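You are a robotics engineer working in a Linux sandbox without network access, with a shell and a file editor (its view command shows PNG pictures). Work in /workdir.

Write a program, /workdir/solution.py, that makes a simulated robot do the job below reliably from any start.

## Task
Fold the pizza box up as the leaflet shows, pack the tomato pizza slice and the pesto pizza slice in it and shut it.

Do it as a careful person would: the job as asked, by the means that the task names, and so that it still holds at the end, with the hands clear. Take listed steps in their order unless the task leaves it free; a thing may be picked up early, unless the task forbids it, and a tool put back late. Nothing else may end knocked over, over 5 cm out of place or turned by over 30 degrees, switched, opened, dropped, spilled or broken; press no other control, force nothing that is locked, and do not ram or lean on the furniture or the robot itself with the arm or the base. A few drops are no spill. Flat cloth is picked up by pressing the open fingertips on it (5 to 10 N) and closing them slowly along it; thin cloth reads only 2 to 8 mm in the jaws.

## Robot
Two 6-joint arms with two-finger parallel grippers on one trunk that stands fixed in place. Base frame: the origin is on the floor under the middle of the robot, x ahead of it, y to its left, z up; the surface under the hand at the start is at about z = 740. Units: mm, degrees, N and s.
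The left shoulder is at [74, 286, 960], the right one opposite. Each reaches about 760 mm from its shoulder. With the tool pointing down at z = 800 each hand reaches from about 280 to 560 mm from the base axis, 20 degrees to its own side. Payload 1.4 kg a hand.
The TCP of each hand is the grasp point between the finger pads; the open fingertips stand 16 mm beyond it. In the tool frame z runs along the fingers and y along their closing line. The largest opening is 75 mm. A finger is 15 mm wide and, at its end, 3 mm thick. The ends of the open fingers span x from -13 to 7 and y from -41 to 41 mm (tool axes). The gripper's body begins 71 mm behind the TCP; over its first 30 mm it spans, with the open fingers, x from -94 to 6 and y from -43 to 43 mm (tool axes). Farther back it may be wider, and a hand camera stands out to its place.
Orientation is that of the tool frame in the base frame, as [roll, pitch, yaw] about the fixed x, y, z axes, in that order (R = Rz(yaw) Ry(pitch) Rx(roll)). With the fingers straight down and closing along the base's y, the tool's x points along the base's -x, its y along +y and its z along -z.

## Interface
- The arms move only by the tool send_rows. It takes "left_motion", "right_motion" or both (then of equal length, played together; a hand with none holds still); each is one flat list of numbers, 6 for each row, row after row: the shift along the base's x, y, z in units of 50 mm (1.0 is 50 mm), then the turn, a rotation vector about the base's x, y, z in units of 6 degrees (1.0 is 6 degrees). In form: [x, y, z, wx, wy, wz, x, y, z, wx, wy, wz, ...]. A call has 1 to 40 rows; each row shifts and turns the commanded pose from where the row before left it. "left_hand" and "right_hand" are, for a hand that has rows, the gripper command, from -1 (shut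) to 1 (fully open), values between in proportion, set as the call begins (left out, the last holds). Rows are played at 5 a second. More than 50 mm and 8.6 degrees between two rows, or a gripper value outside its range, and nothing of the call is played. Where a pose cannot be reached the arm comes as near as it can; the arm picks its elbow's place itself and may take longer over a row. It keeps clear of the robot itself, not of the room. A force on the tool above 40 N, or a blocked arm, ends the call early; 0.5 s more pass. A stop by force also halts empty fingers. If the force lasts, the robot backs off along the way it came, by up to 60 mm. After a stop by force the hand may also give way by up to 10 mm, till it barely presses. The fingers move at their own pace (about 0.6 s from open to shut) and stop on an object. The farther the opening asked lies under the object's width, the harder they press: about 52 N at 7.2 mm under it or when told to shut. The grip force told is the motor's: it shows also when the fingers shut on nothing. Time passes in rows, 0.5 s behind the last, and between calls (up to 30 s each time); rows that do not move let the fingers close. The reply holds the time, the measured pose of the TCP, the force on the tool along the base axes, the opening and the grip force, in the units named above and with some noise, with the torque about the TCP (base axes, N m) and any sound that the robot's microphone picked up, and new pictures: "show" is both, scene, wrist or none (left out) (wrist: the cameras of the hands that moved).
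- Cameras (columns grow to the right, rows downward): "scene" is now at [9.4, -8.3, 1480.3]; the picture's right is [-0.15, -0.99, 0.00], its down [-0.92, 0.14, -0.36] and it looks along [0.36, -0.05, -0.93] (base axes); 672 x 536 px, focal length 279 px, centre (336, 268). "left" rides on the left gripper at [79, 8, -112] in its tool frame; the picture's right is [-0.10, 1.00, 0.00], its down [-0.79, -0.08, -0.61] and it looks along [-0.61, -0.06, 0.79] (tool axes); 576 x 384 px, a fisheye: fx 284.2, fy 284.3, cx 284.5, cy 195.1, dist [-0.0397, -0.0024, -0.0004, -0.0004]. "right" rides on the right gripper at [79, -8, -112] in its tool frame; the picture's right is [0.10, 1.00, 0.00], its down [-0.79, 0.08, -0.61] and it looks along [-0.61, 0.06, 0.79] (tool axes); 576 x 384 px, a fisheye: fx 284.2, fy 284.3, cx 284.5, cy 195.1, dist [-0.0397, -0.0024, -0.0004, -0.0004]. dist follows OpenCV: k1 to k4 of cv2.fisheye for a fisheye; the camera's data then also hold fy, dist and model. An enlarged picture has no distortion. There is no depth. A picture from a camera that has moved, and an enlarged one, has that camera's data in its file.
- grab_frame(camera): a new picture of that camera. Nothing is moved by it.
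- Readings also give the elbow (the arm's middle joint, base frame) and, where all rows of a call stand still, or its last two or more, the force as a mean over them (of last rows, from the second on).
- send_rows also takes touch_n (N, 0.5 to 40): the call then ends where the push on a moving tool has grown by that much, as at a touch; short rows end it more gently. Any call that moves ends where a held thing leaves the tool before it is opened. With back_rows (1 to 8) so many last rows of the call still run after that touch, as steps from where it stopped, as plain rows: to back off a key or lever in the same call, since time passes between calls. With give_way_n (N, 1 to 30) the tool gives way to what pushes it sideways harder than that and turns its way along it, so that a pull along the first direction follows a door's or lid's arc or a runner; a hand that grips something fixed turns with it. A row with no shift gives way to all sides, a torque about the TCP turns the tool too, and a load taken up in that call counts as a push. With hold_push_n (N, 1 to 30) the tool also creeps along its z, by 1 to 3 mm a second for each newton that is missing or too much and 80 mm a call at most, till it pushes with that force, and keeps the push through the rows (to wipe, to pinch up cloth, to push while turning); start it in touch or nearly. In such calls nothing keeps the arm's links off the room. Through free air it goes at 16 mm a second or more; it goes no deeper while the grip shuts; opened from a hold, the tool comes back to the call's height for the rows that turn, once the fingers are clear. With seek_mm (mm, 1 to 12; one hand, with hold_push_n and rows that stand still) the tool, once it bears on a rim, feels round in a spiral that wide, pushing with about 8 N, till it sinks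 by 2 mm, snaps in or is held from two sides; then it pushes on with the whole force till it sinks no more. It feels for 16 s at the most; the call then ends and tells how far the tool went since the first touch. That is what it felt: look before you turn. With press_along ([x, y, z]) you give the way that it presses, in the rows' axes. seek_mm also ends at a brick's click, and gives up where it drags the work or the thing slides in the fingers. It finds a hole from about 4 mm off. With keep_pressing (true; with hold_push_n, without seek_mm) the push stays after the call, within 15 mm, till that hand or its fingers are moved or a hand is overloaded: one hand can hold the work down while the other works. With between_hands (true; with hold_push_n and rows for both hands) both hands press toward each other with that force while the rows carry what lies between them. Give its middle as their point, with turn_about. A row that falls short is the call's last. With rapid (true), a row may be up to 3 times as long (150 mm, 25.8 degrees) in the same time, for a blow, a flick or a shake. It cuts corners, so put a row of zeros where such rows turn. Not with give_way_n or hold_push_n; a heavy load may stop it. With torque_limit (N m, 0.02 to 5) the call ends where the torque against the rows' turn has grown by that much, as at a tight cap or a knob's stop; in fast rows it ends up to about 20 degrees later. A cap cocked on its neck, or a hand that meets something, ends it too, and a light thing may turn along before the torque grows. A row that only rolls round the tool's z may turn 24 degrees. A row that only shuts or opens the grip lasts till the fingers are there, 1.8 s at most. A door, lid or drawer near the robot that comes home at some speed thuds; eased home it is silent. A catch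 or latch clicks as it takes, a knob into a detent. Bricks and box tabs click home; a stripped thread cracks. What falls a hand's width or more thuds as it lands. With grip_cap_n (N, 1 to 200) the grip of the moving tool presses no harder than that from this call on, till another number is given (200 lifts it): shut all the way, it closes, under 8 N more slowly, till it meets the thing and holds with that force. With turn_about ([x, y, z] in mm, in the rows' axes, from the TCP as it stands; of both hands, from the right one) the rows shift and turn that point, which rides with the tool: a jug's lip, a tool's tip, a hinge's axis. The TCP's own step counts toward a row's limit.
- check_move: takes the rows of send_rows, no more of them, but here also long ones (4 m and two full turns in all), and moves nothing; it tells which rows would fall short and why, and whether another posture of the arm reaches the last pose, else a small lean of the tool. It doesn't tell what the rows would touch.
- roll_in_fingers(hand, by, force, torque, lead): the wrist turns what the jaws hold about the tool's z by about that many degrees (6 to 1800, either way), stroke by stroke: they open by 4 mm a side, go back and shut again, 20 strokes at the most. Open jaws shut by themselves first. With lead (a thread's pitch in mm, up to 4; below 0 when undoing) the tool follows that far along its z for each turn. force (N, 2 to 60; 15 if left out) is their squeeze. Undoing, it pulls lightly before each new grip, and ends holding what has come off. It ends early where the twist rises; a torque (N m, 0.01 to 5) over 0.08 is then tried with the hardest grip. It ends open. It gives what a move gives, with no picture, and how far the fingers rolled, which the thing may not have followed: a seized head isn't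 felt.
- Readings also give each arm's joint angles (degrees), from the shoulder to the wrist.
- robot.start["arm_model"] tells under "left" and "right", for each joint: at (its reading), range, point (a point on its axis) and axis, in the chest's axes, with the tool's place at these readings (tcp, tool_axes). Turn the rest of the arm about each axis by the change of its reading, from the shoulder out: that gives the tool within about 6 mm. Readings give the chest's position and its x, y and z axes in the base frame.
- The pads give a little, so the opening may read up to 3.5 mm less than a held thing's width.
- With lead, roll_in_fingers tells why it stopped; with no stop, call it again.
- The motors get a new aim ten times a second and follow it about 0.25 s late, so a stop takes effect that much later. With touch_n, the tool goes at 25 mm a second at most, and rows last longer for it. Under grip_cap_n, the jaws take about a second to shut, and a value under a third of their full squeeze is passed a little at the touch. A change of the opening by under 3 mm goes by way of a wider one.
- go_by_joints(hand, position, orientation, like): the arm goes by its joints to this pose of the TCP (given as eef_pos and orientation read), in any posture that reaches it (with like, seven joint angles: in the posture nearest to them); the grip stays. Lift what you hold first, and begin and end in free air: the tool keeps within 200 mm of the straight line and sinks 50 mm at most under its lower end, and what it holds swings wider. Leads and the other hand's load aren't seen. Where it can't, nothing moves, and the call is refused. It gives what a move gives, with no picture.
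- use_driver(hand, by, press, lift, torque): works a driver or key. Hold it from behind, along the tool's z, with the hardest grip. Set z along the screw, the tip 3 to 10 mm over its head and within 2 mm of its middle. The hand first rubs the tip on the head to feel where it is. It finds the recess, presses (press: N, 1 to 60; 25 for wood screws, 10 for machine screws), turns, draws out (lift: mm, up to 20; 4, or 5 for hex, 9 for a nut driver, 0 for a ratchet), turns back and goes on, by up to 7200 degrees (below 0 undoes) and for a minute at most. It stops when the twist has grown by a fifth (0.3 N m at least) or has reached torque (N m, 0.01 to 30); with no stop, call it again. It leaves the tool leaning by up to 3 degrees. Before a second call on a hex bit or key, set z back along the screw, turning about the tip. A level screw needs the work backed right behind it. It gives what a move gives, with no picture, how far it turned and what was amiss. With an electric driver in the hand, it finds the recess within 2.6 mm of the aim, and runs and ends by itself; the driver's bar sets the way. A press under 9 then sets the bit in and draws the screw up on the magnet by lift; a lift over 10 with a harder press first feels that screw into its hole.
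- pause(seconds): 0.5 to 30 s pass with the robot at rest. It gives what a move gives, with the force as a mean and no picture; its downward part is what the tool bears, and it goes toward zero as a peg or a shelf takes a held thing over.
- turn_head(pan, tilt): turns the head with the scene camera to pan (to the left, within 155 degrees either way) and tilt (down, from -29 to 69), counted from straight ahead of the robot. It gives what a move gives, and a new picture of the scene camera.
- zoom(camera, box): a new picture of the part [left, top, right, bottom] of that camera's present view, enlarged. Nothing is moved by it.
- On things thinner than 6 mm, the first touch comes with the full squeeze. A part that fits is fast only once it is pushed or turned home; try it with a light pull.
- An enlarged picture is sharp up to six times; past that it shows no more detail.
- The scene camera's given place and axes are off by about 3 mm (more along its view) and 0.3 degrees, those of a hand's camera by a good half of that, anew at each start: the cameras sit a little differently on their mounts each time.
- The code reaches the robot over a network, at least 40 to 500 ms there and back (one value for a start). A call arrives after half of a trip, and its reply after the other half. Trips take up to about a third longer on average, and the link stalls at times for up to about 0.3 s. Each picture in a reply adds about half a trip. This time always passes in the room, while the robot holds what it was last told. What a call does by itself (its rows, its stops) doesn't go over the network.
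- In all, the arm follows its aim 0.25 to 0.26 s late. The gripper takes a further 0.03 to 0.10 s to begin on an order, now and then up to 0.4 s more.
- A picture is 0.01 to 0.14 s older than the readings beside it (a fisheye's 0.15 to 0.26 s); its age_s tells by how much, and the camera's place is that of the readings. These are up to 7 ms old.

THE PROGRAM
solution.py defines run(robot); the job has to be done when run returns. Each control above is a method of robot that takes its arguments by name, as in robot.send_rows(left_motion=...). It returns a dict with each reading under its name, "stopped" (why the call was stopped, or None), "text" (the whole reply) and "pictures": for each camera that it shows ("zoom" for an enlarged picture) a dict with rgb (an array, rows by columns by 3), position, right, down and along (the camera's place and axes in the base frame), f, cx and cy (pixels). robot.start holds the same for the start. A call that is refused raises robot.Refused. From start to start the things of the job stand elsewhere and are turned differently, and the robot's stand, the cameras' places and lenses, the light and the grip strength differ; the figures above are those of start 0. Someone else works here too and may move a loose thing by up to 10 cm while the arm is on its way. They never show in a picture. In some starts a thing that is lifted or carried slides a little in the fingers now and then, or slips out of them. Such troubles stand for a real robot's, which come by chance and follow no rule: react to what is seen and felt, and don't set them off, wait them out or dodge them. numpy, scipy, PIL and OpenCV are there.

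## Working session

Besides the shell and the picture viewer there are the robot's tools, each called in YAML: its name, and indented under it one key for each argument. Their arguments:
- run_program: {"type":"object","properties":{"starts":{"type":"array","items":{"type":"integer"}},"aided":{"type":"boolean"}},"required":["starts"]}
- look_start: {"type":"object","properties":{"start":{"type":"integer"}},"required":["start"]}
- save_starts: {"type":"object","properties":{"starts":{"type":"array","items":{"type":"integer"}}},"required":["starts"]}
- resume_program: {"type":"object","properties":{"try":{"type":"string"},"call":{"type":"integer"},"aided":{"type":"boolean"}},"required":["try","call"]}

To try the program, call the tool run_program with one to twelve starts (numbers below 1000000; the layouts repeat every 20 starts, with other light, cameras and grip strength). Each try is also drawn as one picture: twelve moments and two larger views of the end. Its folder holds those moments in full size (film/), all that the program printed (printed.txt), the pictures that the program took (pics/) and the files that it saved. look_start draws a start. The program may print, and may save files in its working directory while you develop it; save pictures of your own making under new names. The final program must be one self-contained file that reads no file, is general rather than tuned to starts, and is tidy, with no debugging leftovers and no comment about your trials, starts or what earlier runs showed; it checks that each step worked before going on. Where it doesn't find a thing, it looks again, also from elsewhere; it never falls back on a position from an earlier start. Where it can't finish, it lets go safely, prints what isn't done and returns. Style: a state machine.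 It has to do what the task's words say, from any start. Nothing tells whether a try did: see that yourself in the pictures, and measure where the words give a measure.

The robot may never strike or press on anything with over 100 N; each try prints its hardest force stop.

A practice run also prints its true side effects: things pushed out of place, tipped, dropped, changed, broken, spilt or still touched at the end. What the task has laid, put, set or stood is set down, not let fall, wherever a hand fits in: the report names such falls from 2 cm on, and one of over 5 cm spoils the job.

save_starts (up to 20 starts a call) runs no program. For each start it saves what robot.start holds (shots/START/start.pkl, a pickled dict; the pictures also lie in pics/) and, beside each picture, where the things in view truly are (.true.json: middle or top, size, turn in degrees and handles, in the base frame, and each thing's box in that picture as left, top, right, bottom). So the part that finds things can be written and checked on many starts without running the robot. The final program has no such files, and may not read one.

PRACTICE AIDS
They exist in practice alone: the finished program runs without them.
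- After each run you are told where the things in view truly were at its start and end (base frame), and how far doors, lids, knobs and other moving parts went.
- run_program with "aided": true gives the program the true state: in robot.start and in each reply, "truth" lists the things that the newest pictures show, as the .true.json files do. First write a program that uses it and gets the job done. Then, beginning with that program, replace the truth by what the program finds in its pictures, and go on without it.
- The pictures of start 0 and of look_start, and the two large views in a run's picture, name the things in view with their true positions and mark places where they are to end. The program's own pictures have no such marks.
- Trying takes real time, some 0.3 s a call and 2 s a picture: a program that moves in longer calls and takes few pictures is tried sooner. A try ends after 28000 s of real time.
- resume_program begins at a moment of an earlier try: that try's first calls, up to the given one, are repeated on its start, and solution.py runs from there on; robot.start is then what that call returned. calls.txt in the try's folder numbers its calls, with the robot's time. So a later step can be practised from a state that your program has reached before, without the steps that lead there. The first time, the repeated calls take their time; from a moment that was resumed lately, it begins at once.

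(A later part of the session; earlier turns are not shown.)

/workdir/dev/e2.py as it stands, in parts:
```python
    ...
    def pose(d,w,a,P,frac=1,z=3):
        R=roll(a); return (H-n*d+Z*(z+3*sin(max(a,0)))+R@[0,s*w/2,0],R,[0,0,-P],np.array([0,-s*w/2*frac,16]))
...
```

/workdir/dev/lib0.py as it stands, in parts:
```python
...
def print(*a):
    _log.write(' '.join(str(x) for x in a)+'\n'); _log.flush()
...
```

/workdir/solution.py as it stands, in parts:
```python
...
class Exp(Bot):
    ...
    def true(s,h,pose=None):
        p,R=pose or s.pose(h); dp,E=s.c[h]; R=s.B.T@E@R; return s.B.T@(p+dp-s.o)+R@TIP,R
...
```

```bash
mkdir -p /workdir/src && cd /workdir && cat > src/a_geometry.py <<'EOF'
"""Folds a pizza box from its flat blank, packs two slices in it and shuts it.

Units are mm, degrees and N. The box frame has its origin on the table under the
middle of the box's floor, +y toward the lid and +z up.
"""
import cmath
import itertools
import math
from collections import namedtuple

import cv2
import numpy as np
from scipy.spatial.transform import Rotation

# --------------------------------------------------------------------------- geometry

X, Y, Z = np.eye(3)
HANDS = ('left', 'right')


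def sin(degrees):
    return math.sin(math.radians(degrees))


def cos(degrees):
    return math.cos(math.radians(degrees))


def bearing(x, y):
    return math.degrees(math.atan2(y, x))


def wrap(degrees):
    return (degrees + 180) % 360 - 180


def vec(*values):
    return np.array(values, float)


def unit(v):
    return v / (np.linalg.norm(v, axis=-1, keepdims=True) + 1e-12)


def turn(axis, degrees):
    """Matrix of a turn about a unit axis."""
    x, y, z = axis
    k = np.array([[0, -z, y], [z, 0, -x], [-y, x, 0]])
    return np.eye(3) + sin(degrees) * k + (1 - cos(degrees)) * k @ k


def turn_vector(matrix):
    return np.degrees(Rotation.from_matrix(matrix).as_rotvec())


def turn_matrix(vector):
    return Rotation.from_rotvec(np.radians(vector)).as_matrix()


class Frame(namedtuple('Frame', 'R t')):
    """A rigid placement: maps local points to its parent's frame."""

    def __call__(self, points):
        return np.asarray(points, float) @ self.R.T + self.t

    def __mul__(self, other):
        return Frame(self.R @ other.R, self(other.t))

    def inverse(self):
        return Frame(self.R.T, -self.t @ self.R)


def flat(x, y, yaw, z=0.0):
    return Frame(turn(Z, yaw), vec(x, y, z))


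def swing(point, axis, degrees):
    """A turn about the line through a point."""
    R = turn(axis, degrees)
    return Frame(R, point - R @ point)


HOME = flat(0, 0, 0)

EOF
cat > src/b_blank.py <<'EOF'
# --------------------------------------------------------------------------- the blank

HALF = 1.5


def mirror(outline):
    return [(-x, y) for x, y in outline[::-1]]


def symmetric(outline):
    return outline + mirror(outline)


SIDE = [(81.5, -83.2), (118, -83.2), (118, 83.2), (81.5, 83.2)]
FRONT_EAR = [(84, -83.2), (84, -129.3), (106.5, -129.3), (116.2, -110), (116.2, -83.2)]
BACK_EAR = [(84, 83.2), (116.2, 83.2), (116.2, 108), (106.5, 127.6), (84, 127.6)]
WING = [(77, 130), (82, 131), (88, 135), (95, 143.5), (106, 161.5), (106, 268.8), (77, 280)]
SLOT = [(26, -81.7), (26, -77), (62.5, -77), (62.5, -81.7)]

Panel = namedtuple('Panel', 'parent hinge axis outline')
PANELS = {
    'base': Panel(None, None, None, symmetric([(81.5, -86.6), (81.5, 86.6)])),
    'side+': Panel('base', vec(81.5, 0, 0), -Y, SIDE),
    'side-': Panel('base', vec(-81.5, 0, 0), Y, mirror(SIDE)),
    'front ear+': Panel('side+', vec(100, -83.2, 0), -X, FRONT_EAR),
    'front ear-': Panel('side-', vec(-100, -83.2, 0), -X, mirror(FRONT_EAR)),
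    'back ear+': Panel('side+', vec(100, 83.2, 0), X, BACK_EAR),
    'back ear-': Panel('side-', vec(-100, 83.2, 0), X, mirror(BACK_EAR)),
    'front': Panel('base', vec(0, -86.6, 0), -X,
                   symmetric([(82.5, -123.7), (82.5, -91), (81, -86.6)])),
    'top': Panel('front', vec(0, -123.7, 0), -X, symmetric([(78, -130.5), (78, -123.7)])),
    'inner': Panel('top', vec(0, -130.5, 0), -X, symmetric(
        [(26, -164), (28, -167), (60, -167), (62, -164), (75, -164), (78, -130.5)])),
    'back': Panel('base', vec(0, 86.6, 0), X, symmetric([(81, 86.6), (81, 123.7)])),
    'lid': Panel('back', vec(0, 123.7, 0), X, symmetric([(77, 123.7), (77, 286.9)])),
    'wing+': Panel('lid', vec(77, 210, 0), -Y, WING),
    'wing-': Panel('lid', vec(-77, 210, 0), Y, mirror(WING)),
    'flap': Panel('lid', vec(0, 286.9, 0), X, symmetric([(71.5, 286.9), (60.3, 315.5)])),
}
NAMES = list(PANELS)
CREASES = NAMES[1:]


def lineage(name):
    """The creases that carry a panel, its own first."""
    return [name] + lineage(PANELS[name].parent) if PANELS[name].parent else []


def panel_frames(angles):
    """Where each panel's part of the flat pattern lies in the box frame."""
    frames = {'base': flat(0, 0, 0, HALF)}
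    for name, angle in zip(CREASES, angles):
        panel = PANELS[name]
        frames[name] = frames[panel.parent] * swing(panel.hinge, panel.axis, angle)
    return list(frames.values())


class Pattern:
    """The flat pattern as a lookup table, and points along all of its edges."""
    CORNER, SCALE, GAP = vec(-125, -175), 4, 4.0

    def __init__(self):
        shapes = [(k, p.outline) for k, p in enumerate(PANELS.values())]
        slots = [SLOT, mirror(SLOT)]
        self.table = np.full((500 * self.SCALE, 250 * self.SCALE), 255, np.uint8)
        for label, outline in shapes + [(255, slot) for slot in slots]:
            pixels = np.round((np.array(outline) - self.CORNER) * self.SCALE)
            cv2.fillPoly(self.table, [pixels.astype(np.int32)], label)
        rows = []
        for label, outline in shapes + [(0, slot) for slot in slots]:
            for a, b in zip(np.array(outline, float), np.roll(outline, -1, 0)):
                length, along = np.linalg.norm(b - a), unit(b - a)
                count = int(length / self.GAP - 0.2)
                rows += [[label, *(a + along * (1 + (i + 0.5) / count * (length - 2))), 0, *along, 0]
                         for i in range(count)]
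        rows = np.array(rows)
        self.owner, self.points, self.along = rows[:, 0].astype(int), rows[:, 1:4], rows[:, 4:7]
        self.outward = np.cross(self.along, Z)
        self.carries = np.array([[c in lineage(n) for c in CREASES] for n in NAMES])

    def label(self, xy):
        index = (xy - self.CORNER) * self.SCALE + 0.5
        index = np.clip(index, 0, vec(*self.table.shape[::-1]) - 1).astype(int)
        return self.table[index[..., 1], index[..., 0]]

    def cast(self, frames, eye, rays, skip=None, panels=None):
        """How far along each ray the first panel lies, and which it is (-1 for none)."""
        reach, which = np.full(len(rays), np.inf), np.full(len(rays), -1)
        for k in range(len(frames)) if panels is None else panels:
            start, way = frames[k].inverse()(eye), rays @ frames[k].R
            for face in (-HALF, 0, HALF):
                s = (face - start[2]) / (way[:, 2] + 1e-9)
                hit = (self.label(start[:2] + s[:, None] * way[:, :2]) == k) & (s > 0) & (s < reach)
                if skip is not None:
                    hit &= skip != k
                reach[hit], which[hit] = s[hit], k
        return reach, which


PATTERN = Pattern()

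EOF
cat > src/c_arm.py <<'EOF'
# --------------------------------------------------------------------------- the arms

TIP = vec(0, 0, 16)
OPEN = 75.0
JOINTS = [0, 1, 3, 4, 5, 6]
STIFFNESS = vec(80, 80, 80, 10, 10, 10)
PLAY = vec(0.33, 0.15, 0.12, 0.1, 0.22, 0.5)
DRAG = vec(0.16, 0.35, 0.25, 0.15, 0.2, 0.2)
SAG = vec(0, 0.06, 0.25, 0.5, 0.5, 1.5)

Pose = namedtuple('Pose', 'R t push at', defaults=(None, vec(0, 0, 0)))
Pose.__doc__ = """Tool axes, the middle between the fingertips, and a push made at a tool point."""


def placed(frame, pose):
    push = None if pose.push is None else frame.R @ pose.push
    return Pose(frame.R @ pose.R, frame(pose.t), push, pose.at)


class Chain:
    """Kinematics of one arm, from the base frame to the middle between the fingertips."""

    def __init__(self, model, chest):
        self.zero = np.array(model['at'])[JOINTS]
        self.limits = np.array(model['range'])[JOINTS]
        self.axes = unit(np.array(model['axis'])[JOINTS]) @ chest.R.T
        self.points = chest(np.array(model['point'])[JOINTS])
        u, _, v = np.linalg.svd(np.array(model['tool_axes']).T)
        self.tool = chest * Frame(u @ v, model['tcp'] + u @ v @ TIP)
        roll = self.axes[5]
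        self.wrist = self.points[5] + roll * ((self.points[4] - self.points[5]) @ roll)
        self.wrist_in_tool = self.tool.inverse()(self.wrist)
        self.ahead = np.cross(self.axes[1], Z)
        self.upright = np.cross(self.axes[4], self.axes[1])

    def forward(self, q):
        """The tool's frame, and each joint's axis and a point on it."""
        frame, axes, points = HOME, [], []
        for axis, point, angle in zip(self.axes, self.points, q - self.zero):
            axes.append(frame.R @ axis)
            points.append(frame(point))
            frame = frame * swing(point, axis, angle)
        return frame * self.tool, np.array(axes), np.array(points)

    def inverse(self, pose):
        """Joint angles for a pose, and their least margin to a limit (below 0: out of reach)."""
        def planar(v):
            return complex(v @ self.ahead, v[2])

        def angle(c):
            return math.degrees(cmath.phase(c))

        origin, pitch_axis, roll_axis = self.points[0], self.axes[1], self.axes[5]
        wrist = pose.t + pose.R @ self.wrist_in_tool - origin
        pan = wrap(bearing(*self.ahead[:2]) - bearing(*wrist[:2]))
        back = turn(Z, pan)
        R = back @ pose.R @ self.tool.R.T
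        spindle = R @ roll_axis
        sway = math.degrees(math.asin(roll_axis @ pitch_axis)
                            - math.asin(max(-1, min(1, spindle @ pitch_axis))))
        pitch = angle(planar(self.upright) / (planar(spindle) + 1e-9))
        rest = (turn(pitch_axis, pitch) @ turn(self.axes[4], sway)).T @ R @ self.axes[4]
        roll = bearing(rest @ self.axes[4], rest @ np.cross(roll_axis, self.axes[4]))
        shoulder, elbow, fore, centre = (planar(p - origin) for p in (*self.points[1:4], self.wrist))
        goal = planar(back @ wrist) - (centre - fore) * cmath.rect(1, -math.radians(pitch)) - shoulder
        upper, lower = elbow - shoulder, fore - elbow
        bend = (abs(goal) ** 2 - abs(upper) ** 2 - abs(lower) ** 2) / (2 * abs(upper) * abs(lower))
        flex = math.degrees(math.acos(max(-1, min(1, bend)))) + angle(lower / upper)
        lift = angle((upper + lower * cmath.rect(1, -math.radians(flex))) / goal)
        middle = self.limits.mean(1)
        q = middle + wrap(self.zero + vec(pan, lift, flex, pitch - lift - flex, sway, roll) - middle)
        margins = np.minimum(q - self.limits[:, 0], self.limits[:, 1] - q)
        return q, min(margins.min(), (0.95 - bend) * 60)

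    def torques(self, q, force, at):
        tool, axes, points = self.forward(q)
        return np.cross(axes, tool(at) - points) @ force / 1000

    def sag(self, q):
        """How far the links hang below what the motors read."""
        tool, axes, points = self.forward(q)
        weights = (((points[1] + points[2]) / 2, 15, 1), ((points[2] + points[3]) / 2, 10, 2),
                   (points[4], 4, 3), (tool((-20, 0, -126)), 9, 5))
        load = sum(-np.cross(axes, centre - points)[:, 2] * weight * (np.arange(6) <= link)
                   for centre, weight, link in weights)
        return SAG * load / 1000


class Arm:
    """What is known of one arm: its readings, its last command and the slack in its joints."""

    def __init__(self, name, start):
        self.name = name
        self.chain = Chain(start['arm_model'][name], Frame(np.eye(3), vec(0, 0, start['chest position'][2])))
        self.q = np.array(start[name + '_joint angles'])[JOINTS]
        self.slack = np.zeros(6)
        self.lens_shift = np.zeros(3)
        self.read(start)
        self.command = self.reading

    def read(self, reply):
        R = Rotation.from_euler('xyz', reply[self.name + '_orientation'], degrees=True).as_matrix()
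        self.reading = Frame(R, reply[self.name + '_eef_pos'] + R @ TIP)
        self.width = reply[self.name + '_grip_width']
        self.squeeze = reply[self.name + '_grasp_force']
        self.force = np.array(reply[self.name + '_wrist_force'])
        self.follow(self.chain.inverse(self.reading)[0])

    def follow(self, q):
        """The links trail the motors within the joints' play."""
        self.slack = np.clip(self.slack - (q - self.q), -PLAY, PLAY)
        self.q = q

    def links(self, offsets):
        return self.q + self.slack + self.chain.sag(self.q) + offsets

EOF
cat > dev/t8.py <<'EOF'
exec(open('/workdir/src/a_geometry.py').read()+open('/workdir/src/b_blank.py').read()+open('/workdir/src/c_arm.py').read())
import pickle,time
np.set_printoptions(precision=2,suppress=True)
rng=np.random.default_rng(0)
for s in (0,6,7):
  d=pickle.load(open(f'/workdir/shots/{s}/start.pkl','rb'))
  for h in HANDS:
    a=Arm(h,d); print(a.q-np.array(d[h+'_joint angles'])[JOINTS]); E=[];t=0
    for i in range(300):
        q=np.array([rng.uniform(-60,60),rng.uniform(0,80),rng.uniform(30,160),rng.uniform(-80,80),rng.uniform(30,150),rng.uniform(-110,110)])
        f=a.chain.forward(q)[0]; t-=time.time(); q2,m=a.chain.inverse(f); t+=time.time()
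        E.append(np.abs(q2-q).max())
    print(np.percentile(E,[50,80,90,99]),t/300)
print(len(PATTERN.points))
EOF
python3 dev/t8.py
```

```text
[ 0.04  0.07 -0.06  0.01 -0.06 -0.05]
[0.01 0.02 0.03 0.05] 8.600155512491861e-05
[ 0.   -0.02  0.12 -0.08 -0.    0.03]
[ 64.    97.68 110.44 121.4 ] 9.052832921346028e-05
[ 0.08  0.13 -0.11  0.04  0.02 -0.02]
[0.01 0.01 0.02 0.03] 8.511940638224283e-05
[ 0.01  0.02 -0.09  0.08  0.04  0.01]
[ 92.99 164.44 185.22 208.97] 8.648077646891277e-05
[-0.01 -0.02 -0.04  0.02  0.03 -0.02]
[0.01 0.02 0.02 0.04] 9.040514628092448e-05
[ 0.05 -0.03 -0.01  0.02  0.1   0.02]
[ 63.21  93.68 107.01 126.66] 8.672793706258138e-05
1275
```

```bash
cd /workdir; python3 -c "
import pickle;d=pickle.load(open('shots/6/start.pkl','rb'));print(d['arm_model']['right'])"; cat >> dev/t8.py <<'EOF'
for i in range(4):
    q=np.array([rng.uniform(-60,60),rng.uniform(0,80),rng.uniform(30,160),rng.uniform(-80,80),rng.uniform(30,150),rng.uniform(-110,110)])
    print(q,a.chain.inverse(a.chain.forward(q)[0]))
EOF
python3 dev/t8.py | tail -4
```

```text
{'at': [-44.54, 24.06, 0.0, 81.47, 73.95, 90.61, -44.5], 'range': [[-148.0, 173.0], [-88.0, 118.0], [0.0, 0.0], [2.0, 175.0], [-88.0, 88.0], [2.0, 178.0], [-118.0, 118.0]], 'point': [[60.0, -300.0, -40.9], [74.3, -314.0, 0.0], [74.3, -314.0, 0.0], [151.0, -389.5, 241.1], [330.7, -566.3, 233.3], [359.3, -594.5, 159.7], [331.1, -567.3, 124.0]], 'axis': [[0.0, 0.0, 1.0], [0.7014, 0.7128, 0.0], [0.0, 0.0, 0.0], [0.7014, 0.7128, 0.0], [0.7014, 0.7128, 0.0], [-0.7127, 0.7014, -0.0092], [-0.0009, -0.0141, -0.9999]], 'slides': [False, False, False, False, False, False, False], 'tcp': [287.0, -569.1, -6.9], 'tool_axes': [[-1.0, 0.0008, 0.0009], [0.0008, 0.9999, -0.0141], [-0.0009, -0.0141, -0.9999]]}
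[ 41.34  53.59  91.59 -25.83 143.12  24.27] (array([-32.65,  53.6 ,  91.58, -25.83, 143.11,  24.26]), np.float64(34.88575690962216))
[-28.42  26.21  99.5  -54.58  87.62 -94.12] (array([ 37.1 ,  26.21,  99.5 , -54.59,  87.62, -94.12]), np.float64(23.87576953193937))
[-54.33  18.7   79.3  -66.81  44.76 -88.83] (array([ 63.02,  18.7 ,  79.3 , -66.82,  44.76, -88.83]), np.float64(21.177727875503678))
[ 14.94  59.97 154.73 -35.76 149.05 -76.56] (array([ -6.25,  59.98, 154.73, -35.79, 149.04, -76.58]), np.float64(20.26946019623057))
```

```bash
cd /workdir; python3 - <<'EOF'
s=open('src/c_arm.py').read()
s=s.replace("""        q = middle + wrap(self.zero + vec(pan, lift, flex, pitch - lift - flex, sway, roll) - middle)
""","""        change = vec(-pan * self.axes[0, 2], lift, flex, pitch - lift - flex, sway, roll)
        q = middle + wrap(self.zero + change - middle)
""")
open('src/c_arm.py','w').write(s)
EOF
python3 dev/t8.py | sed -n '2p;4p'
cat > src/d_sight.py <<'EOF'
# --------------------------------------------------------------------------- seeing


class Picture:
    """A picture with its lens and the place that the readings give for its camera."""

    def __init__(self, data):
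        self.data = data
        self.frame = Frame(np.array([data['right'], data['down'], data['along']]).T,
                           np.array(data['position']))
        self.rgb = cv2.GaussianBlur(data['rgb'].astype(np.float32), (0, 0), 0.8)
        self.size = vec(*self.rgb.shape[1::-1])
        self.focal = vec(data['f'], data.get('fy', data['f']))
        self.centre = vec(data['cx'], data['cy'])
        self.fisheye = data.get('model') == 'fisheye'

    def stretch(self, angle):
        return 1 + sum(k * angle ** (2 * i + 2) for i, k in enumerate(self.data['dist']))

    def project(self, points):
        """Pixels of points given in the camera's frame."""
        if not self.fisheye:
            return points[..., :2] / np.maximum(points[..., 2:], 1) * self.focal + self.centre
        radius = np.linalg.norm(points[..., :2], axis=-1, keepdims=True) + 1e-9
        angle = np.arctan2(radius, points[..., 2:])
        return points[..., :2] / radius * angle * self.stretch(angle) * self.focal + self.centre

    def rays(self, pixels):
        flat_ = (pixels - self.centre) / self.focal
        if not self.fisheye:
            return unit(np.concatenate([flat_, np.ones_like(flat_[..., :1])], -1))
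        radius = np.linalg.norm(flat_, axis=-1, keepdims=True) + 1e-9
        angle = radius
        for _ in range(4):
            angle = radius / self.stretch(angle)
        return np.concatenate([flat_ / radius * np.sin(angle), np.cos(angle)], -1)

    def shows(self, pixels, border=3):
        return ((pixels > border) & (pixels < self.size - 1 - border)).all(-1)

    def sample(self, pixels):
        """Colours at pixels; black outside the picture."""
        grid = pixels.reshape(len(pixels), -1, 2).astype(np.float32)
        colours = cv2.remap(self.rgb, grid, None, cv2.INTER_LINEAR, borderValue=0)
        return colours.reshape(pixels.shape[:-1] + (3,))


def image_normals(view, points, along, outward):
    """Pixels of edge points, and the unit normals of the edges there, pointing outward."""
    pixels = view(points)
    normals = unit((view(points + 0.3 * along) - pixels)[:, ::-1] * (1, -1))
    side = np.sign(((view(points + 0.3 * outward) - pixels) * normals).sum(1))
    return pixels, normals * side[:, None]


def find_lens_shift(picture, tool, width):
    """How far a hand's camera sits from its given place, from the outline of the fingers."""
    rows = []
    for side in (-1, 1):
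        for f in np.linspace(0.05, 1, 10):
            rows.append([(6, side * (width / 2 + 3 + 4.1 * f), -1 - 23 * f), (0, side * 0.18, -1), side * Y])
            rows.append([(-6 - 16 * f, side * (width / 2 + 0.2 - 0.45 * f), -1 - 23 * f), (-0.7, 0, -1), -side * Y])
        rows += [[(6, side * (width / 2 + y), -0.2), Y, Z] for y in (1.2, 1.5, 1.8)]
    points, along, outward = np.array(rows, float).transpose(1, 0, 2)
    to_camera = picture.frame.inverse() * tool
    shift = np.zeros(3)
    for reach in (12, 6, 3, 2):
        def view(p):
            return picture.project(to_camera(p - shift))
        pixels, normals = image_normals(view, points, along, outward)
        steps = np.arange(-reach - 1, reach + 1.1, 0.25)
        light = picture.sample(pixels[:, None] + normals[:, None] * steps[:, None]).mean(2)
        rise = (light[:, 8:] - light[:, :-8]) * (light[:, :-8] < 90)
        peak = rise.max(1)
        near = np.abs(np.arange(rise.shape[1]) - rise.argmax(1)[:, None]) < 8
        mass = np.maximum(rise - 0.6 * peak[:, None], 0) * near
        offset = mass @ steps[4:-4] / (mass.sum(1) + 1e-9)
        slope = np.stack([((view(points - 0.1 * v) - pixels) * normals).sum(1) * 10 for v in np.eye(3)], 1)
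        change = np.zeros(3)
        for i in range(5):
            weight = (peak > 10) / (1 + ((offset - slope @ change) / max(0.4, reach / 3 / (1 + i))) ** 2)
            change = np.linalg.solve(slope.T @ (slope * weight[:, None]) + 0.02 * np.eye(3),
                                     slope.T @ (weight * offset) - 0.02 * shift)
        shift = shift + change
    return shift


def redness(colours):
    return np.log((colours[..., 0] + 8) / (colours[..., 1] + 8))


class Palette:
    """Tells card from table in one camera's pictures, by the ratio of red to green."""

    def __init__(self):
        self.card, self.table = 0.19, -0.11

    def learn(self, card_colours, table_colours):
        for name, colours, sign in (('card', card_colours, 1), ('table', table_colours, -1)):
            colours = colours[self.classes(colours) == sign]
            if len(colours) > 40:
                setattr(self, name, float(np.median(redness(colours))))

    def level(self, colours):
        """1 for the card's hue, -1 for the table's."""
        return (2 * redness(colours) - self.card - self.table) / (self.card - self.table)

    def classes(self, colours):
        """1 for card, -1 for table, 0 for anything else."""
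        level, lit = self.level(colours), colours.max(-1) > 50
        warm = colours[..., 2] < 0.9 * colours[..., 0]
        return lit * (((level > 0.35) & (level < 3) & warm).astype(int) - ((level < -0.5) & (level > -2.2)))


PLACE, ANGLES = slice(0, 4), slice(4, 18)
OFFSETS = {'left': slice(18, 24), 'right': slice(24, 30), 'scene': slice(30, 36)}


class Belief:
    """Kalman estimate of the box's place, its crease angles and each camera's errors."""

    def __init__(self, arms):
        self.arms = arms
        self.x = np.zeros(36)
        self.x[3] = 740
        joints = [0.5, 0.8, 1.2, 1.3, 1.2, 1.5]
        self.P = np.diag(np.r_[300, 300, 90, 1, [0.3] * 14, joints, joints, 3, 3, 3, [0.3] * 3] ** 2)
        self.palettes = {name: Palette() for name in OFFSETS}

    @property
    def box(self):
        return flat(*self.x[PLACE])

    def angle(self, name):
        return self.x[4 + CREASES.index(name)]

    def doubt(self, name):
        k = 4 + CREASES.index(name)
        return math.sqrt(self.P[k, k])

    def expect(self, name, angle, doubt):
        """Forget what was known of a crease and start from a guess."""
        k = 4 + CREASES.index(name)
        self.P[k], self.P[:, k] = 0, 0
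        self.x[k], self.P[k, k] = angle, doubt ** 2

    def loosen(self, part, doubts):
        self.P[part, part] += np.diag(np.square(doubts))

    def panel(self, name):
        return self.box * panel_frames(self.x[ANGLES])[NAMES.index(name)]

    def tool(self, hand):
        arm = self.arms[hand]
        return arm.chain.forward(arm.links(self.x[OFFSETS[hand]]))[0]

    def camera(self, name, picture, x):
        """The camera's true frame, and its twist (turn, shift at the origin) per unit of error."""
        errors = x[OFFSETS[name]]
        if name == 'scene':
            frame = Frame(turn_matrix(errors[3:]) @ picture.frame.R, picture.frame.t + errors[:3])
            turns = np.r_[np.zeros((3, 3)), np.radians(np.eye(3))]
            return frame, turns, np.r_[np.eye(3), np.cross(frame.t, turns[3:])]
        arm = self.arms[name]
        tool, axes, points = arm.chain.forward(arm.links(errors))
        mount = arm.reading.inverse() * picture.frame
        turns = np.radians(axes)
        return tool * Frame(mount.R, mount.t + arm.lens_shift), turns, np.cross(points, turns)

    def outline(self, name, picture, x):
        """The model's edge points that the camera sees, in the box frame, and what lies behind."""
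        frames = panel_frames(x[ANGLES])
        to_camera = self.camera(name, picture, x)[0].inverse() * flat(*x[PLACE])
        eye = to_camera.inverse().t
        R, t = (np.array(part)[PATTERN.owner] for part in zip(*frames))
        local = np.einsum('nji,nj->ni', R, eye - t) - PATTERN.points
        facing = (local * PATTERN.outward).sum(1) > 0
        own = PATTERN.points + Z * (HALF * np.sign(local[:, 2]) * np.where(facing, -1, 1))[:, None]
        points = np.einsum('nij,nj->ni', R, own) + t
        seen = to_camera(points)
        k = np.flatnonzero(picture.shows(picture.project(seen)) & (seen[:, 2] > 20))
        points, rays = points[k], points[k] - eye
        along, outward = (np.einsum('nij,nj->ni', R[k], v[k]) for v in (PATTERN.along, PATTERN.outward))
        aside = unit(np.cross(rays, along))
        aside *= np.sign((aside * outward).sum(1))[:, None]
        reach, _ = PATTERN.cast(frames, eye, np.concatenate([rays + d * aside for d in (-0.7, 1, 3)]),
                                np.tile(PATTERN.owner[k], 3))
        gap = (reach.reshape(3, -1) - 1) * np.linalg.norm(rays, axis=1)
        keep = (gap[0] > -2) & (gap[1:].min(0) > 8)
        on_table = np.isinf(gap[1:]).all(0)
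        keep &= on_table | np.isfinite(gap[1:]).all(0)
        return k[keep], own[k][keep], along[keep], aside[keep], facing[k][keep], on_table[keep]

    def linearise(self, name, picture, x, index, own, normals):
        """Where edge points fall along their image normals, and its slope to the state."""
        frames, box = panel_frames(x[ANGLES]), flat(*x[PLACE])
        camera, turns, shifts = self.camera(name, picture, x)
        owner = PATTERN.owner[index]
        R, t = (np.array(part)[owner] for part in zip(*frames))
        points = box(np.einsum('nij,nj->ni', R, own) + t)
        to_camera = camera.inverse()

        def across(p):
            return (picture.project(to_camera(p)) * normals).sum(1)

        value = across(points)
        pull = np.stack([across(points + 0.1 * v) - value for v in np.eye(3)], 1) * 10
        moment = np.cross(points, pull)
        slope = np.zeros((len(points), len(x)))
        slope[:, [0, 1, 3]] = pull
        slope[:, 2] = np.radians(np.cross(points - box.t, pull)[:, 2])
        hinges = [(box * f, PANELS[c]) for f, c in zip(frames[1:], CREASES)]
        axes = np.radians([f.R @ p.axis for f, p in hinges])
        pivots = np.array([f(p.hinge) for f, p in hinges])
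        slope[:, ANGLES] = (moment @ axes.T + pull @ np.cross(pivots, axes).T) * PATTERN.carries[owner]
        slope[:, OFFSETS[name]] = -(moment @ turns.T + pull @ shifts.T)
        return value, slope, points

    def find_edges(self, name, picture, pixels, normals, reach):
        """Where card gives way to table along each normal: offset, found, and judgeable."""
        palette = self.palettes[name]
        steps = np.arange(-reach - 3, reach + 3.1, 0.5)
        colours = picture.sample(pixels[:, None] + normals[:, None] * steps[:, None])
        kind = palette.classes(colours)
        tint = colours[..., 0] - colours[..., 1] * math.exp((palette.card + palette.table) / 2)
        drop = tint[:, 4:-8] - tint[:, 8:-4]
        score = drop * ((kind[:, :-12] == 1) & (kind[:, 12:] == -1))
        best = np.clip((score / (1 + (steps[6:-6] / reach) ** 2)).argmax(1), 1, score.shape[1] - 2)
        before, peak, after = (drop[np.arange(len(best)), best + d] for d in (-1, 0, 1))
        fine = np.clip(0.5 * (before - after) / np.minimum(before - 2 * peak + after, -1e-6), -1, 1)
        found = score[np.arange(len(best)), best] > 4
        return steps[6:-6][best] + 0.5 * fine, found, (kind[:, 0] != 0) & (kind[:, -1] != 0)

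    def fit(self, name, picture, start=None, reaches=(24, 12, 6, 3, 3)):
        """Best state for a picture: the state, its covariance, and which edge points agree."""
        x = (self.x if start is None else start).copy()
        prior = np.linalg.inv(self.P)
        for reach in reaches:
            index, own, along, aside, facing, on_table = self.outline(name, picture, x)
            index, own, along, aside, facing = (v[on_table] for v in (index, own, along, aside, facing))
            if len(index) < 10:
                return Fit(self.x, self.P, index, np.zeros(len(index), bool), np.zeros(len(index), bool))
            box, to_camera = flat(*x[PLACE]), self.camera(name, picture, x)[0].inverse()
            points = self.linearise(name, picture, x, index, own, np.zeros(2))[2]
            pixels, normals = image_normals(lambda p: picture.project(to_camera(p)), points,
                                            along @ box.R.T, aside @ box.R.T)
            offset, found, judged = self.find_edges(name, picture, pixels, normals, reach)
            goal = (pixels * normals).sum(1) + offset
            for i in range(3):
                value, slope, _ = self.linearise(name, picture, x, index, own, normals)
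                miss, spread = goal - value, max(0.7, reach / 4 / (1 + i / 2))
                weight = found * np.where(facing, 0.1, 0.3) / (spread * (1 + (miss / spread) ** 2)) ** 2
                information = slope.T @ (slope * weight[:, None]) + prior
                x = x + np.linalg.solve(information, slope.T @ (weight * miss) - prior @ (x - self.x))
        agree = found & (np.abs(miss) < 1.5)
        if agree.sum() > 40:
            self.palettes[name].learn(*(picture.sample(pixels[agree] + d * normals[agree]) for d in (-5, 5)))
        return Fit(x, np.linalg.inv(information), index, agree, judged | agree)


Fit = namedtuple('Fit', 'x P index agree judged')

EOF
cat > src/e_motion.py <<'EOF'
# --------------------------------------------------------------------------- moving


class Trouble(Exception):
    """A step did not go as planned."""


def between(a, b, share):
    return Frame(turn_matrix(turn_vector(b.R @ a.R.T) * share) @ a.R, a.t + (b.t - a.t) * share)


class Body:
    """Moves the hands through poses in the base frame and keeps the belief up to date."""

    def __init__(self, robot):
        self.robot = robot
        self.arms = {hand: Arm(hand, robot.start) for hand in HANDS}
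        self.belief = Belief(self.arms)
        self.lead = {hand: np.zeros(6) for hand in HANDS}
        self.aimed = {hand: self.arms[hand].q for hand in HANDS}
        for hand, arm in self.arms.items():
            arm.lens_shift = find_lens_shift(Picture(robot.start['pictures'][hand]), arm.reading, arm.width)

    def take(self, reply):
        for hand, arm in self.arms.items():
            before = arm.q
            arm.read(reply)
            self.belief.loosen(OFFSETS[hand], np.minimum(0.15, 0.03 * np.abs(arm.q - before).max()) * np.ones(6))
        self.reply = reply
        return reply

    def command_for(self, hand, pose):
        """The command that brings the true tool to a pose, through slack, drag and softness."""
        chain = self.arms[hand].chain
        q, margin = chain.inverse(pose)
        if margin < 0:
            raise Trouble('a pose of the %s hand is out of reach' % hand)
        q = q - self.belief.x[OFFSETS[hand]] - chain.sag(q)
        if pose.push is None:
            self.lead[hand] = np.clip(self.lead[hand] + 4 * (q - self.aimed[hand]), -PLAY - DRAG, PLAY + DRAG)
            extra = self.lead[hand]
        else:
            self.lead[hand] = self.lead[hand] * 0
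            extra = np.degrees(chain.torques(q, pose.push, pose.at) / STIFFNESS)
        self.aimed[hand] = q
        return chain.forward(q + extra)[0]

    def rows(self, hand, poses, step, angle):
        rows, last = [], self.arms[hand].command
        for goal in (self.command_for(hand, pose) for pose in poses):
            count = max(1, math.ceil(np.linalg.norm(goal(-TIP) - last(-TIP)) / step),
                        math.ceil(np.linalg.norm(turn_vector(goal.R @ last.R.T)) / angle))
            rows += [between(last, goal, (i + 1) / count) for i in range(count)]
            last = goal
        return rows

    def move(self, step=20, angle=6, still=0, widths=None, cap=None, show=None, **ways):
        """Plays each hand's list of poses; widths are set as the move begins."""
        plans = {hand: self.rows(hand, poses, step, angle) or [self.arms[hand].command]
                 for hand, poses in ways.items()}
        count = max(map(len, plans.values())) + still
        options = {hand + '_hand': max(-1.0, min(1.0, float(2 * width / OPEN - 1)))
                   for hand, width in (widths or {}).items()}
        if cap:
            options['grip_cap_n'] = cap
        for first in range(0, count, 40):
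            if show and first + 40 >= count:
                options['show'] = show
            for hand, plan in plans.items():
                arm, rows = self.arms[hand], []
                for i in range(first, min(count, first + 40)):
                    goal = plan[min(i, len(plan) - 1)]
                    rows += [*(goal(-TIP) - arm.command(-TIP)) / 50, *turn_vector(goal.R @ arm.command.R.T) / 6]
                    arm.command = goal
                    if i < len(plan) - 1:
                        arm.follow(arm.chain.inverse(goal)[0])
                options[hand + '_motion'] = [float(v) for v in rows]
            reply = self.take(self.robot.send_rows(**options))
            if reply['stopped']:
                raise Trouble('the arm stopped: %s' % reply['stopped'])
        return reply

    def route(self, hand, goal, floor):
        """Poses from here to a goal, by the joints, with the fingertips lifted over a floor."""
        chain, here = self.arms[hand].chain, self.belief.tool(hand)
        ends = [Pose(p.R, p.t + Z * max(0, floor - p.t[2])) for p in (here, goal)]
        first, last = (chain.inverse(p)[0] for p in ends)
        count = math.ceil(np.abs(last - first).max() / 8)
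        way = [chain.forward(first + (last - first) * (i + 1) / count)[0] for i in range(count - 1)]
        return [ends[0]] + [Pose(p.R, p.t + Z * max(0, floor - p.t[2])) for p in way] + [ends[1], goal]

    def look(self, hand, reply=None):
        reply = reply or self.move(show='wrist', **{hand: []})
        picture = Picture(reply['pictures'][hand])
        fit = self.belief.fit(hand, picture)
        self.belief.x, self.belief.P = fit.x, fit.P
        return fit

EOF
cat > dev/dbg.py <<'EOF'
import pickle, base64, io
np.set_printoptions(precision=1,suppress=True,linewidth=200)
_log=open('log.txt','w')
def log(*a):
    _log.write(' '.join(str(x) for x in a)+'\n'); _log.flush()
TN={'right side':'side+','left side':'side-','right front ear':'front ear+','left front ear':'front ear-','right back ear':'back ear+','left back ear':'back ear-','front wall':'front','wall top':'top','inner wall':'inner','back wall':'back','lid':'lid','right lid wing':'wing+','left lid wing':'wing-','lid flap':'flap'}
SH=lambda n:n.replace('front ear','fe').replace('back ear','be')
def truth(r): return {t['name'].replace('pizza box ','').replace('pizza box','box'):t for t in r.get('truth',[])}
def tangles(r): return {TN[n]:t['now'] for n,t in truth(r).items() if n in TN}
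def tstr(r,only=None):
    b=truth(r).get('box')
    return ('T(%d,%d,%d,%d,%d) '%(*b['centre'][:2],b['centre'][2]-741,b['yaw'],b['tilt']) if b else 'T ')+' '.join('%s=%d'%(SH(n),round(a)) for n,a in sorted(tangles(r).items()) if abs(a)>1.5 and (not only or any(o in n for o in only)))
def bstr(B,only=None): return 'B(%.0f,%.0f,%.1f) '%tuple(B.x[:3])+' '.join('%s=%d'%(SH(n),round(B.angle(n))) for n in sorted(CREASES) if abs(B.angle(n))>1.5 and (not only or any(o in n for o in only)))
class Spy:
    """counts calls, logs notes"""
    def __init__(s,robot,n=0): s.r=robot; s.start=robot.start; s.Refused=robot.Refused; s.n=n
    def __getattr__(s,name):
        def call(**k):
            r=getattr(s.r,name)(**k); s.n+=1
            if name!='check_move':
              for l in r['text'].split('\n'):
                if not l.startswith(('time_s','left_','right_','chest','head pan','left joints allow','right joints allow','stops so far')) and name!='zoom': log('  NOTE',s.n,l[:200])
            return r
        return call
def overlay(B,name,pic,fit=None):
    im=cv2.resize(pic.data['rgb'],None,fx=2,fy=2,interpolation=cv2.INTER_CUBIC); x=B.x if fit is None else fit.x
    idx,own,al,asd,fac,ont=B.outline(name,pic,x)
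    if len(idx):
      pts=B.linearise(name,pic,x,idx,own,np.zeros(2))[2]; u=pic.project(B.camera(name,pic,x)[0].inverse()(pts))
      good=set(fit.index[fit.agree]) if fit else set()
      for i,p,o in zip(idx,u,ont): cv2.circle(im,(int(p[0]*2+1),int(p[1]*2+1)),2,(0,0,255) if i in good else (255,0,0) if o else (255,0,255),-1)
    return im
def save(job,tag):
    r=job.robot; job.robot=None; rep=job.__dict__.pop('reply',None)
    pickle.dump((r.n,freeze(job)),open('cp_%s.pkl'%tag,'wb')); job.robot=r; job.reply=rep; log('== checkpoint',tag,'call',r.n)
def freeze(o):
    if isinstance(o,(Frame,Pose)): return ('@',type(o).__name__,[freeze(v) for v in o])
    if isinstance(o,np.ndarray): return ('#',o.tolist())
    if isinstance(o,np.generic): return o.item()
    if isinstance(o,dict): return {k:freeze(v) for k,v in o.items()}
    if isinstance(o,list): return [freeze(v) for v in o]
    if isinstance(o,tuple) and hasattr(o,'_fields'): return ('@',type(o).__name__,[freeze(v) for v in o])
    if hasattr(o,'__dict__') and type(o).__name__ in globals(): return ('$',type(o).__name__,freeze(o.__dict__))
    return o
def thaw(o):
    if isinstance(o,tuple) and o and isinstance(o[0],str):
        if o[0]=='@': return globals()[o[1]](*[thaw(v) for v in o[2]])
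        if o[0]=='#': return np.array(o[1])
        if o[0]=='$':
            c=globals()[o[1]]; r=c.__new__(c); r.__dict__.update(thaw(o[2])); return r
    if isinstance(o,dict): return {k:thaw(v) for k,v in o.items()}
    if isinstance(o,list): return [thaw(v) for v in o]
    return o
def restore(robot):
    n,st=pickle.loads(base64.b64decode(CHECKPOINT)); job=thaw(st); job.robot=Spy(robot,n); job.belief.arms=job.arms; job.reply=robot.start
    return job
EOF
cat > mk.py <<'EOF'
import sys,glob,base64,pickle
# mk.py exp [run tag]
s=''.join(open(f).read()+'\n' for f in sorted(glob.glob('src/*.py')))
if sys.argv[1]!='final':
    cp=None
    if len(sys.argv)>2:
        f=glob.glob('runs/%s*/cp_%s.pkl'%(sys.argv[2],sys.argv[3]))[0]; cp=base64.b64encode(open(f,'rb').read()); print(f,'call',pickle.load(open(f,'rb'))[0])
    s+='CHECKPOINT=%r\n'%cp+open('dev/dbg.py').read()+open('dev/%s.py'%sys.argv[1]).read()
open('solution.py','w').write(s.rstrip()+'\n')
compile(s,'solution.py','exec')
EOF
cat > dev/off.py <<'EOF'
import glob,os,json,sys,time
CHECKPOINT=None
exec(''.join(open(f).read()+'\n' for f in sorted(glob.glob('/workdir/src/*.py'))))
os.chdir('/tmp'); exec(open('/workdir/dev/dbg.py').read()); os.chdir('/workdir')
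from PIL import Image
def loadpic(f):
    d=json.load(open(f[:-4]+'.json')); d['rgb']=np.array(Image.open(f).convert('RGB')); return d
EOF
cat > dev/t9.py <<'EOF'
exec(open('/workdir/dev/off.py').read())
class R: pass
for s in range(20):
    r=R(); r.start=pickle.load(open(f'shots/{s}/start.pkl','rb')); b=Body(r); B=b.belief
    T={t['name']:t for t in json.load(open(f'shots/{s}/pics/000_scene.true.json'))['things']}['pizza box']
    B.x[:3]=T['centre'][:2]+[T['yaw']]; B.P[:3,:3]=np.diag([9,9,2.]); out=[]; t=time.time()
    for n in('scene','left','right'):
        pic=Picture(r.start['pictures'][n]); f=B.fit(n,pic); B.x,B.P=f.x,f.P; out.append('%d/%d/%d (%.2f %.2f)'%(f.agree.sum(),f.judged.sum(),len(f.index),B.palettes[n].card,B.palettes[n].table))
    print(s,out,B.x[:4]-(T['centre'][:2]+[T['yaw'],740]),'%.2f'%(time.time()-t),b.arms['left'].lens_shift)
EOF
python3 dev/t9.py; cat runs/024_start6/calls.txt | head -5
```

```text
[0.01 0.02 0.03 0.05] 8.156379063924154e-05
[0.01 0.01 0.02 0.05] 8.008082707722982e-05
0 ['174/221/368 (0.17 -0.09)', '210/248/260 (0.18 -0.09)', '193/234/278 (0.16 -0.10)'] [-0.2 -0.4 -0.6  0.2] 0.19 [-0.9 -1.1  0.4]
1 ['0/67/363 (0.19 -0.11)', '276/303/364 (0.19 -0.08)', '234/274/284 (0.17 -0.08)'] [-5.  -0.   0.6 -0.4] 0.19 [-0.4 -0.  -1.2]
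2 ['298/344/365 (0.16 -0.11)', '222/258/280 (0.19 -0.08)', '19/299/358 (0.19 -0.11)'] [ 1.2  0.4 -0.4  0.3] 0.19 [-2.8 -1.7  0.6]
3 ['174/200/367 (0.20 -0.09)', '250/259/286 (0.13 -0.17)', '77/148/158 (0.20 -0.05)'] [-2.5  0.8  0.1 -0. ] 0.17 [ 1.  -0.6 -3.1]
4 ['267/294/365 (0.13 -0.13)', '321/329/361 (0.11 -0.16)', '194/219/225 (0.15 -0.09)'] [ 2.4 -0.4 -0.4  0.1] 0.19 [ 2.1 -0.8 -0.9]
5 ['202/242/365 (0.17 -0.10)', '209/244/246 (0.15 -0.13)', '214/255/320 (0.19 -0.08)'] [ 0.1 -0.8  0.9  0. ] 0.19 [ 1.7  0.1 -1.7]
6 ['317/361/366 (0.17 -0.11)', '263/304/318 (0.20 -0.09)', '13/124/156 (0.19 -0.11)'] [ 0.7  1.5 -0.4 -0.2] 0.18 [-0.7  1.7  1.4]
7 ['225/255/367 (0.18 -0.08)', '12/245/346 (0.19 -0.11)', '235/277/307 (0.20 -0.07)'] [ 1.4  0.5 -0.1 -0.1] 0.20 [-0.8  2.1 -0.2]
8 ['173/214/367 (0.15 -0.13)', '200/236/237 (0.17 -0.11)', '59/66/73 (0.13 -0.13)'] [ 0.9  0.2 -0.5  0.2] 0.16 [-0.1  1.5 -3. ]
9 ['204/289/366 (0.11 -0.16)', '244/246/246 (0.13 -0.15)', '29/223/356 (0.19 -0.11)'] [-0.  -0.3  0.4  0.1] 0.19 [-1.6  1.  -0.2]
10 ['255/293/365 (0.16 -0.13)', '253/286/292 (0.18 -0.11)', '301/314/318 (0.11 -0.17)'] [-1.5 -0.2  0.2 -0.6] 0.22 [-0.3 -0.8 -0.8]
11 ['73/149/366 (0.24 -0.04)', '214/250/257 (0.18 -0.10)', '7/187/202 (0.19 -0.11)'] [-3.9 -0.1  0.1 -0.5] 0.19 [ 0.6  1.8 -1.7]
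12 ['219/269/365 (0.23 -0.06)', '261/304/363 (0.21 -0.07)', '8/134/237 (0.19 -0.11)'] [-1.6  0.   0.2 -0. ] 0.23 [ 2.4 -2.5 -1.2]
13 ['315/359/365 (0.17 -0.12)', '299/334/360 (0.17 -0.13)', '82/230/240 (0.19 -0.07)'] [-2.1 -2.   0.1 -0.2] 0.22 [ 0.5  0.8 -1.7]
14 ['281/323/365 (0.16 -0.12)', '285/327/367 (0.22 -0.07)', '34/94/117 (0.19 -0.11)'] [-0.7 -1.6  0.1  0.2] 0.21 [1.6 0.6 0.1]
15 ['281/327/365 (0.13 -0.16)', '356/361/367 (0.14 -0.16)', '165/189/200 (0.11 -0.13)'] [-1.5 -1.   0.5  0. ] 0.21 [ 0.3 -2.2 -0.8]
16 ['250/296/365 (0.22 -0.05)', '277/315/364 (0.21 -0.06)', '150/177/181 (0.17 -0.08)'] [ 2.2 -0.1 -0.6 -0.2] 0.25 [-1.8  0.   1.9]
17 ['286/332/365 (0.18 -0.10)', '298/335/366 (0.17 -0.11)', '164/191/195 (0.16 -0.09)'] [-0.2 -0.2 -0.2 -0. ] 0.24 [ 0.8  0.1 -2.7]
18 ['318/360/365 (0.16 -0.13)', '262/302/357 (0.21 -0.08)', '273/302/355 (0.13 -0.15)'] [-1.8  0.8  0.2 -0. ] 0.25 [-1.5 -1.4  0. ]
19 ['265/305/365 (0.16 -0.12)', '273/305/339 (0.16 -0.13)', '271/300/334 (0.13 -0.13)'] [-0.9  1.  -0.7 -0.6] 0.25 [ 2.   1.1 -0. ]
1 0.1 s grab_frame
2 5.3 s send_rows
3 6.2 s send_rows
4 7.6 s send_rows
5 8.5 s send_rows
```

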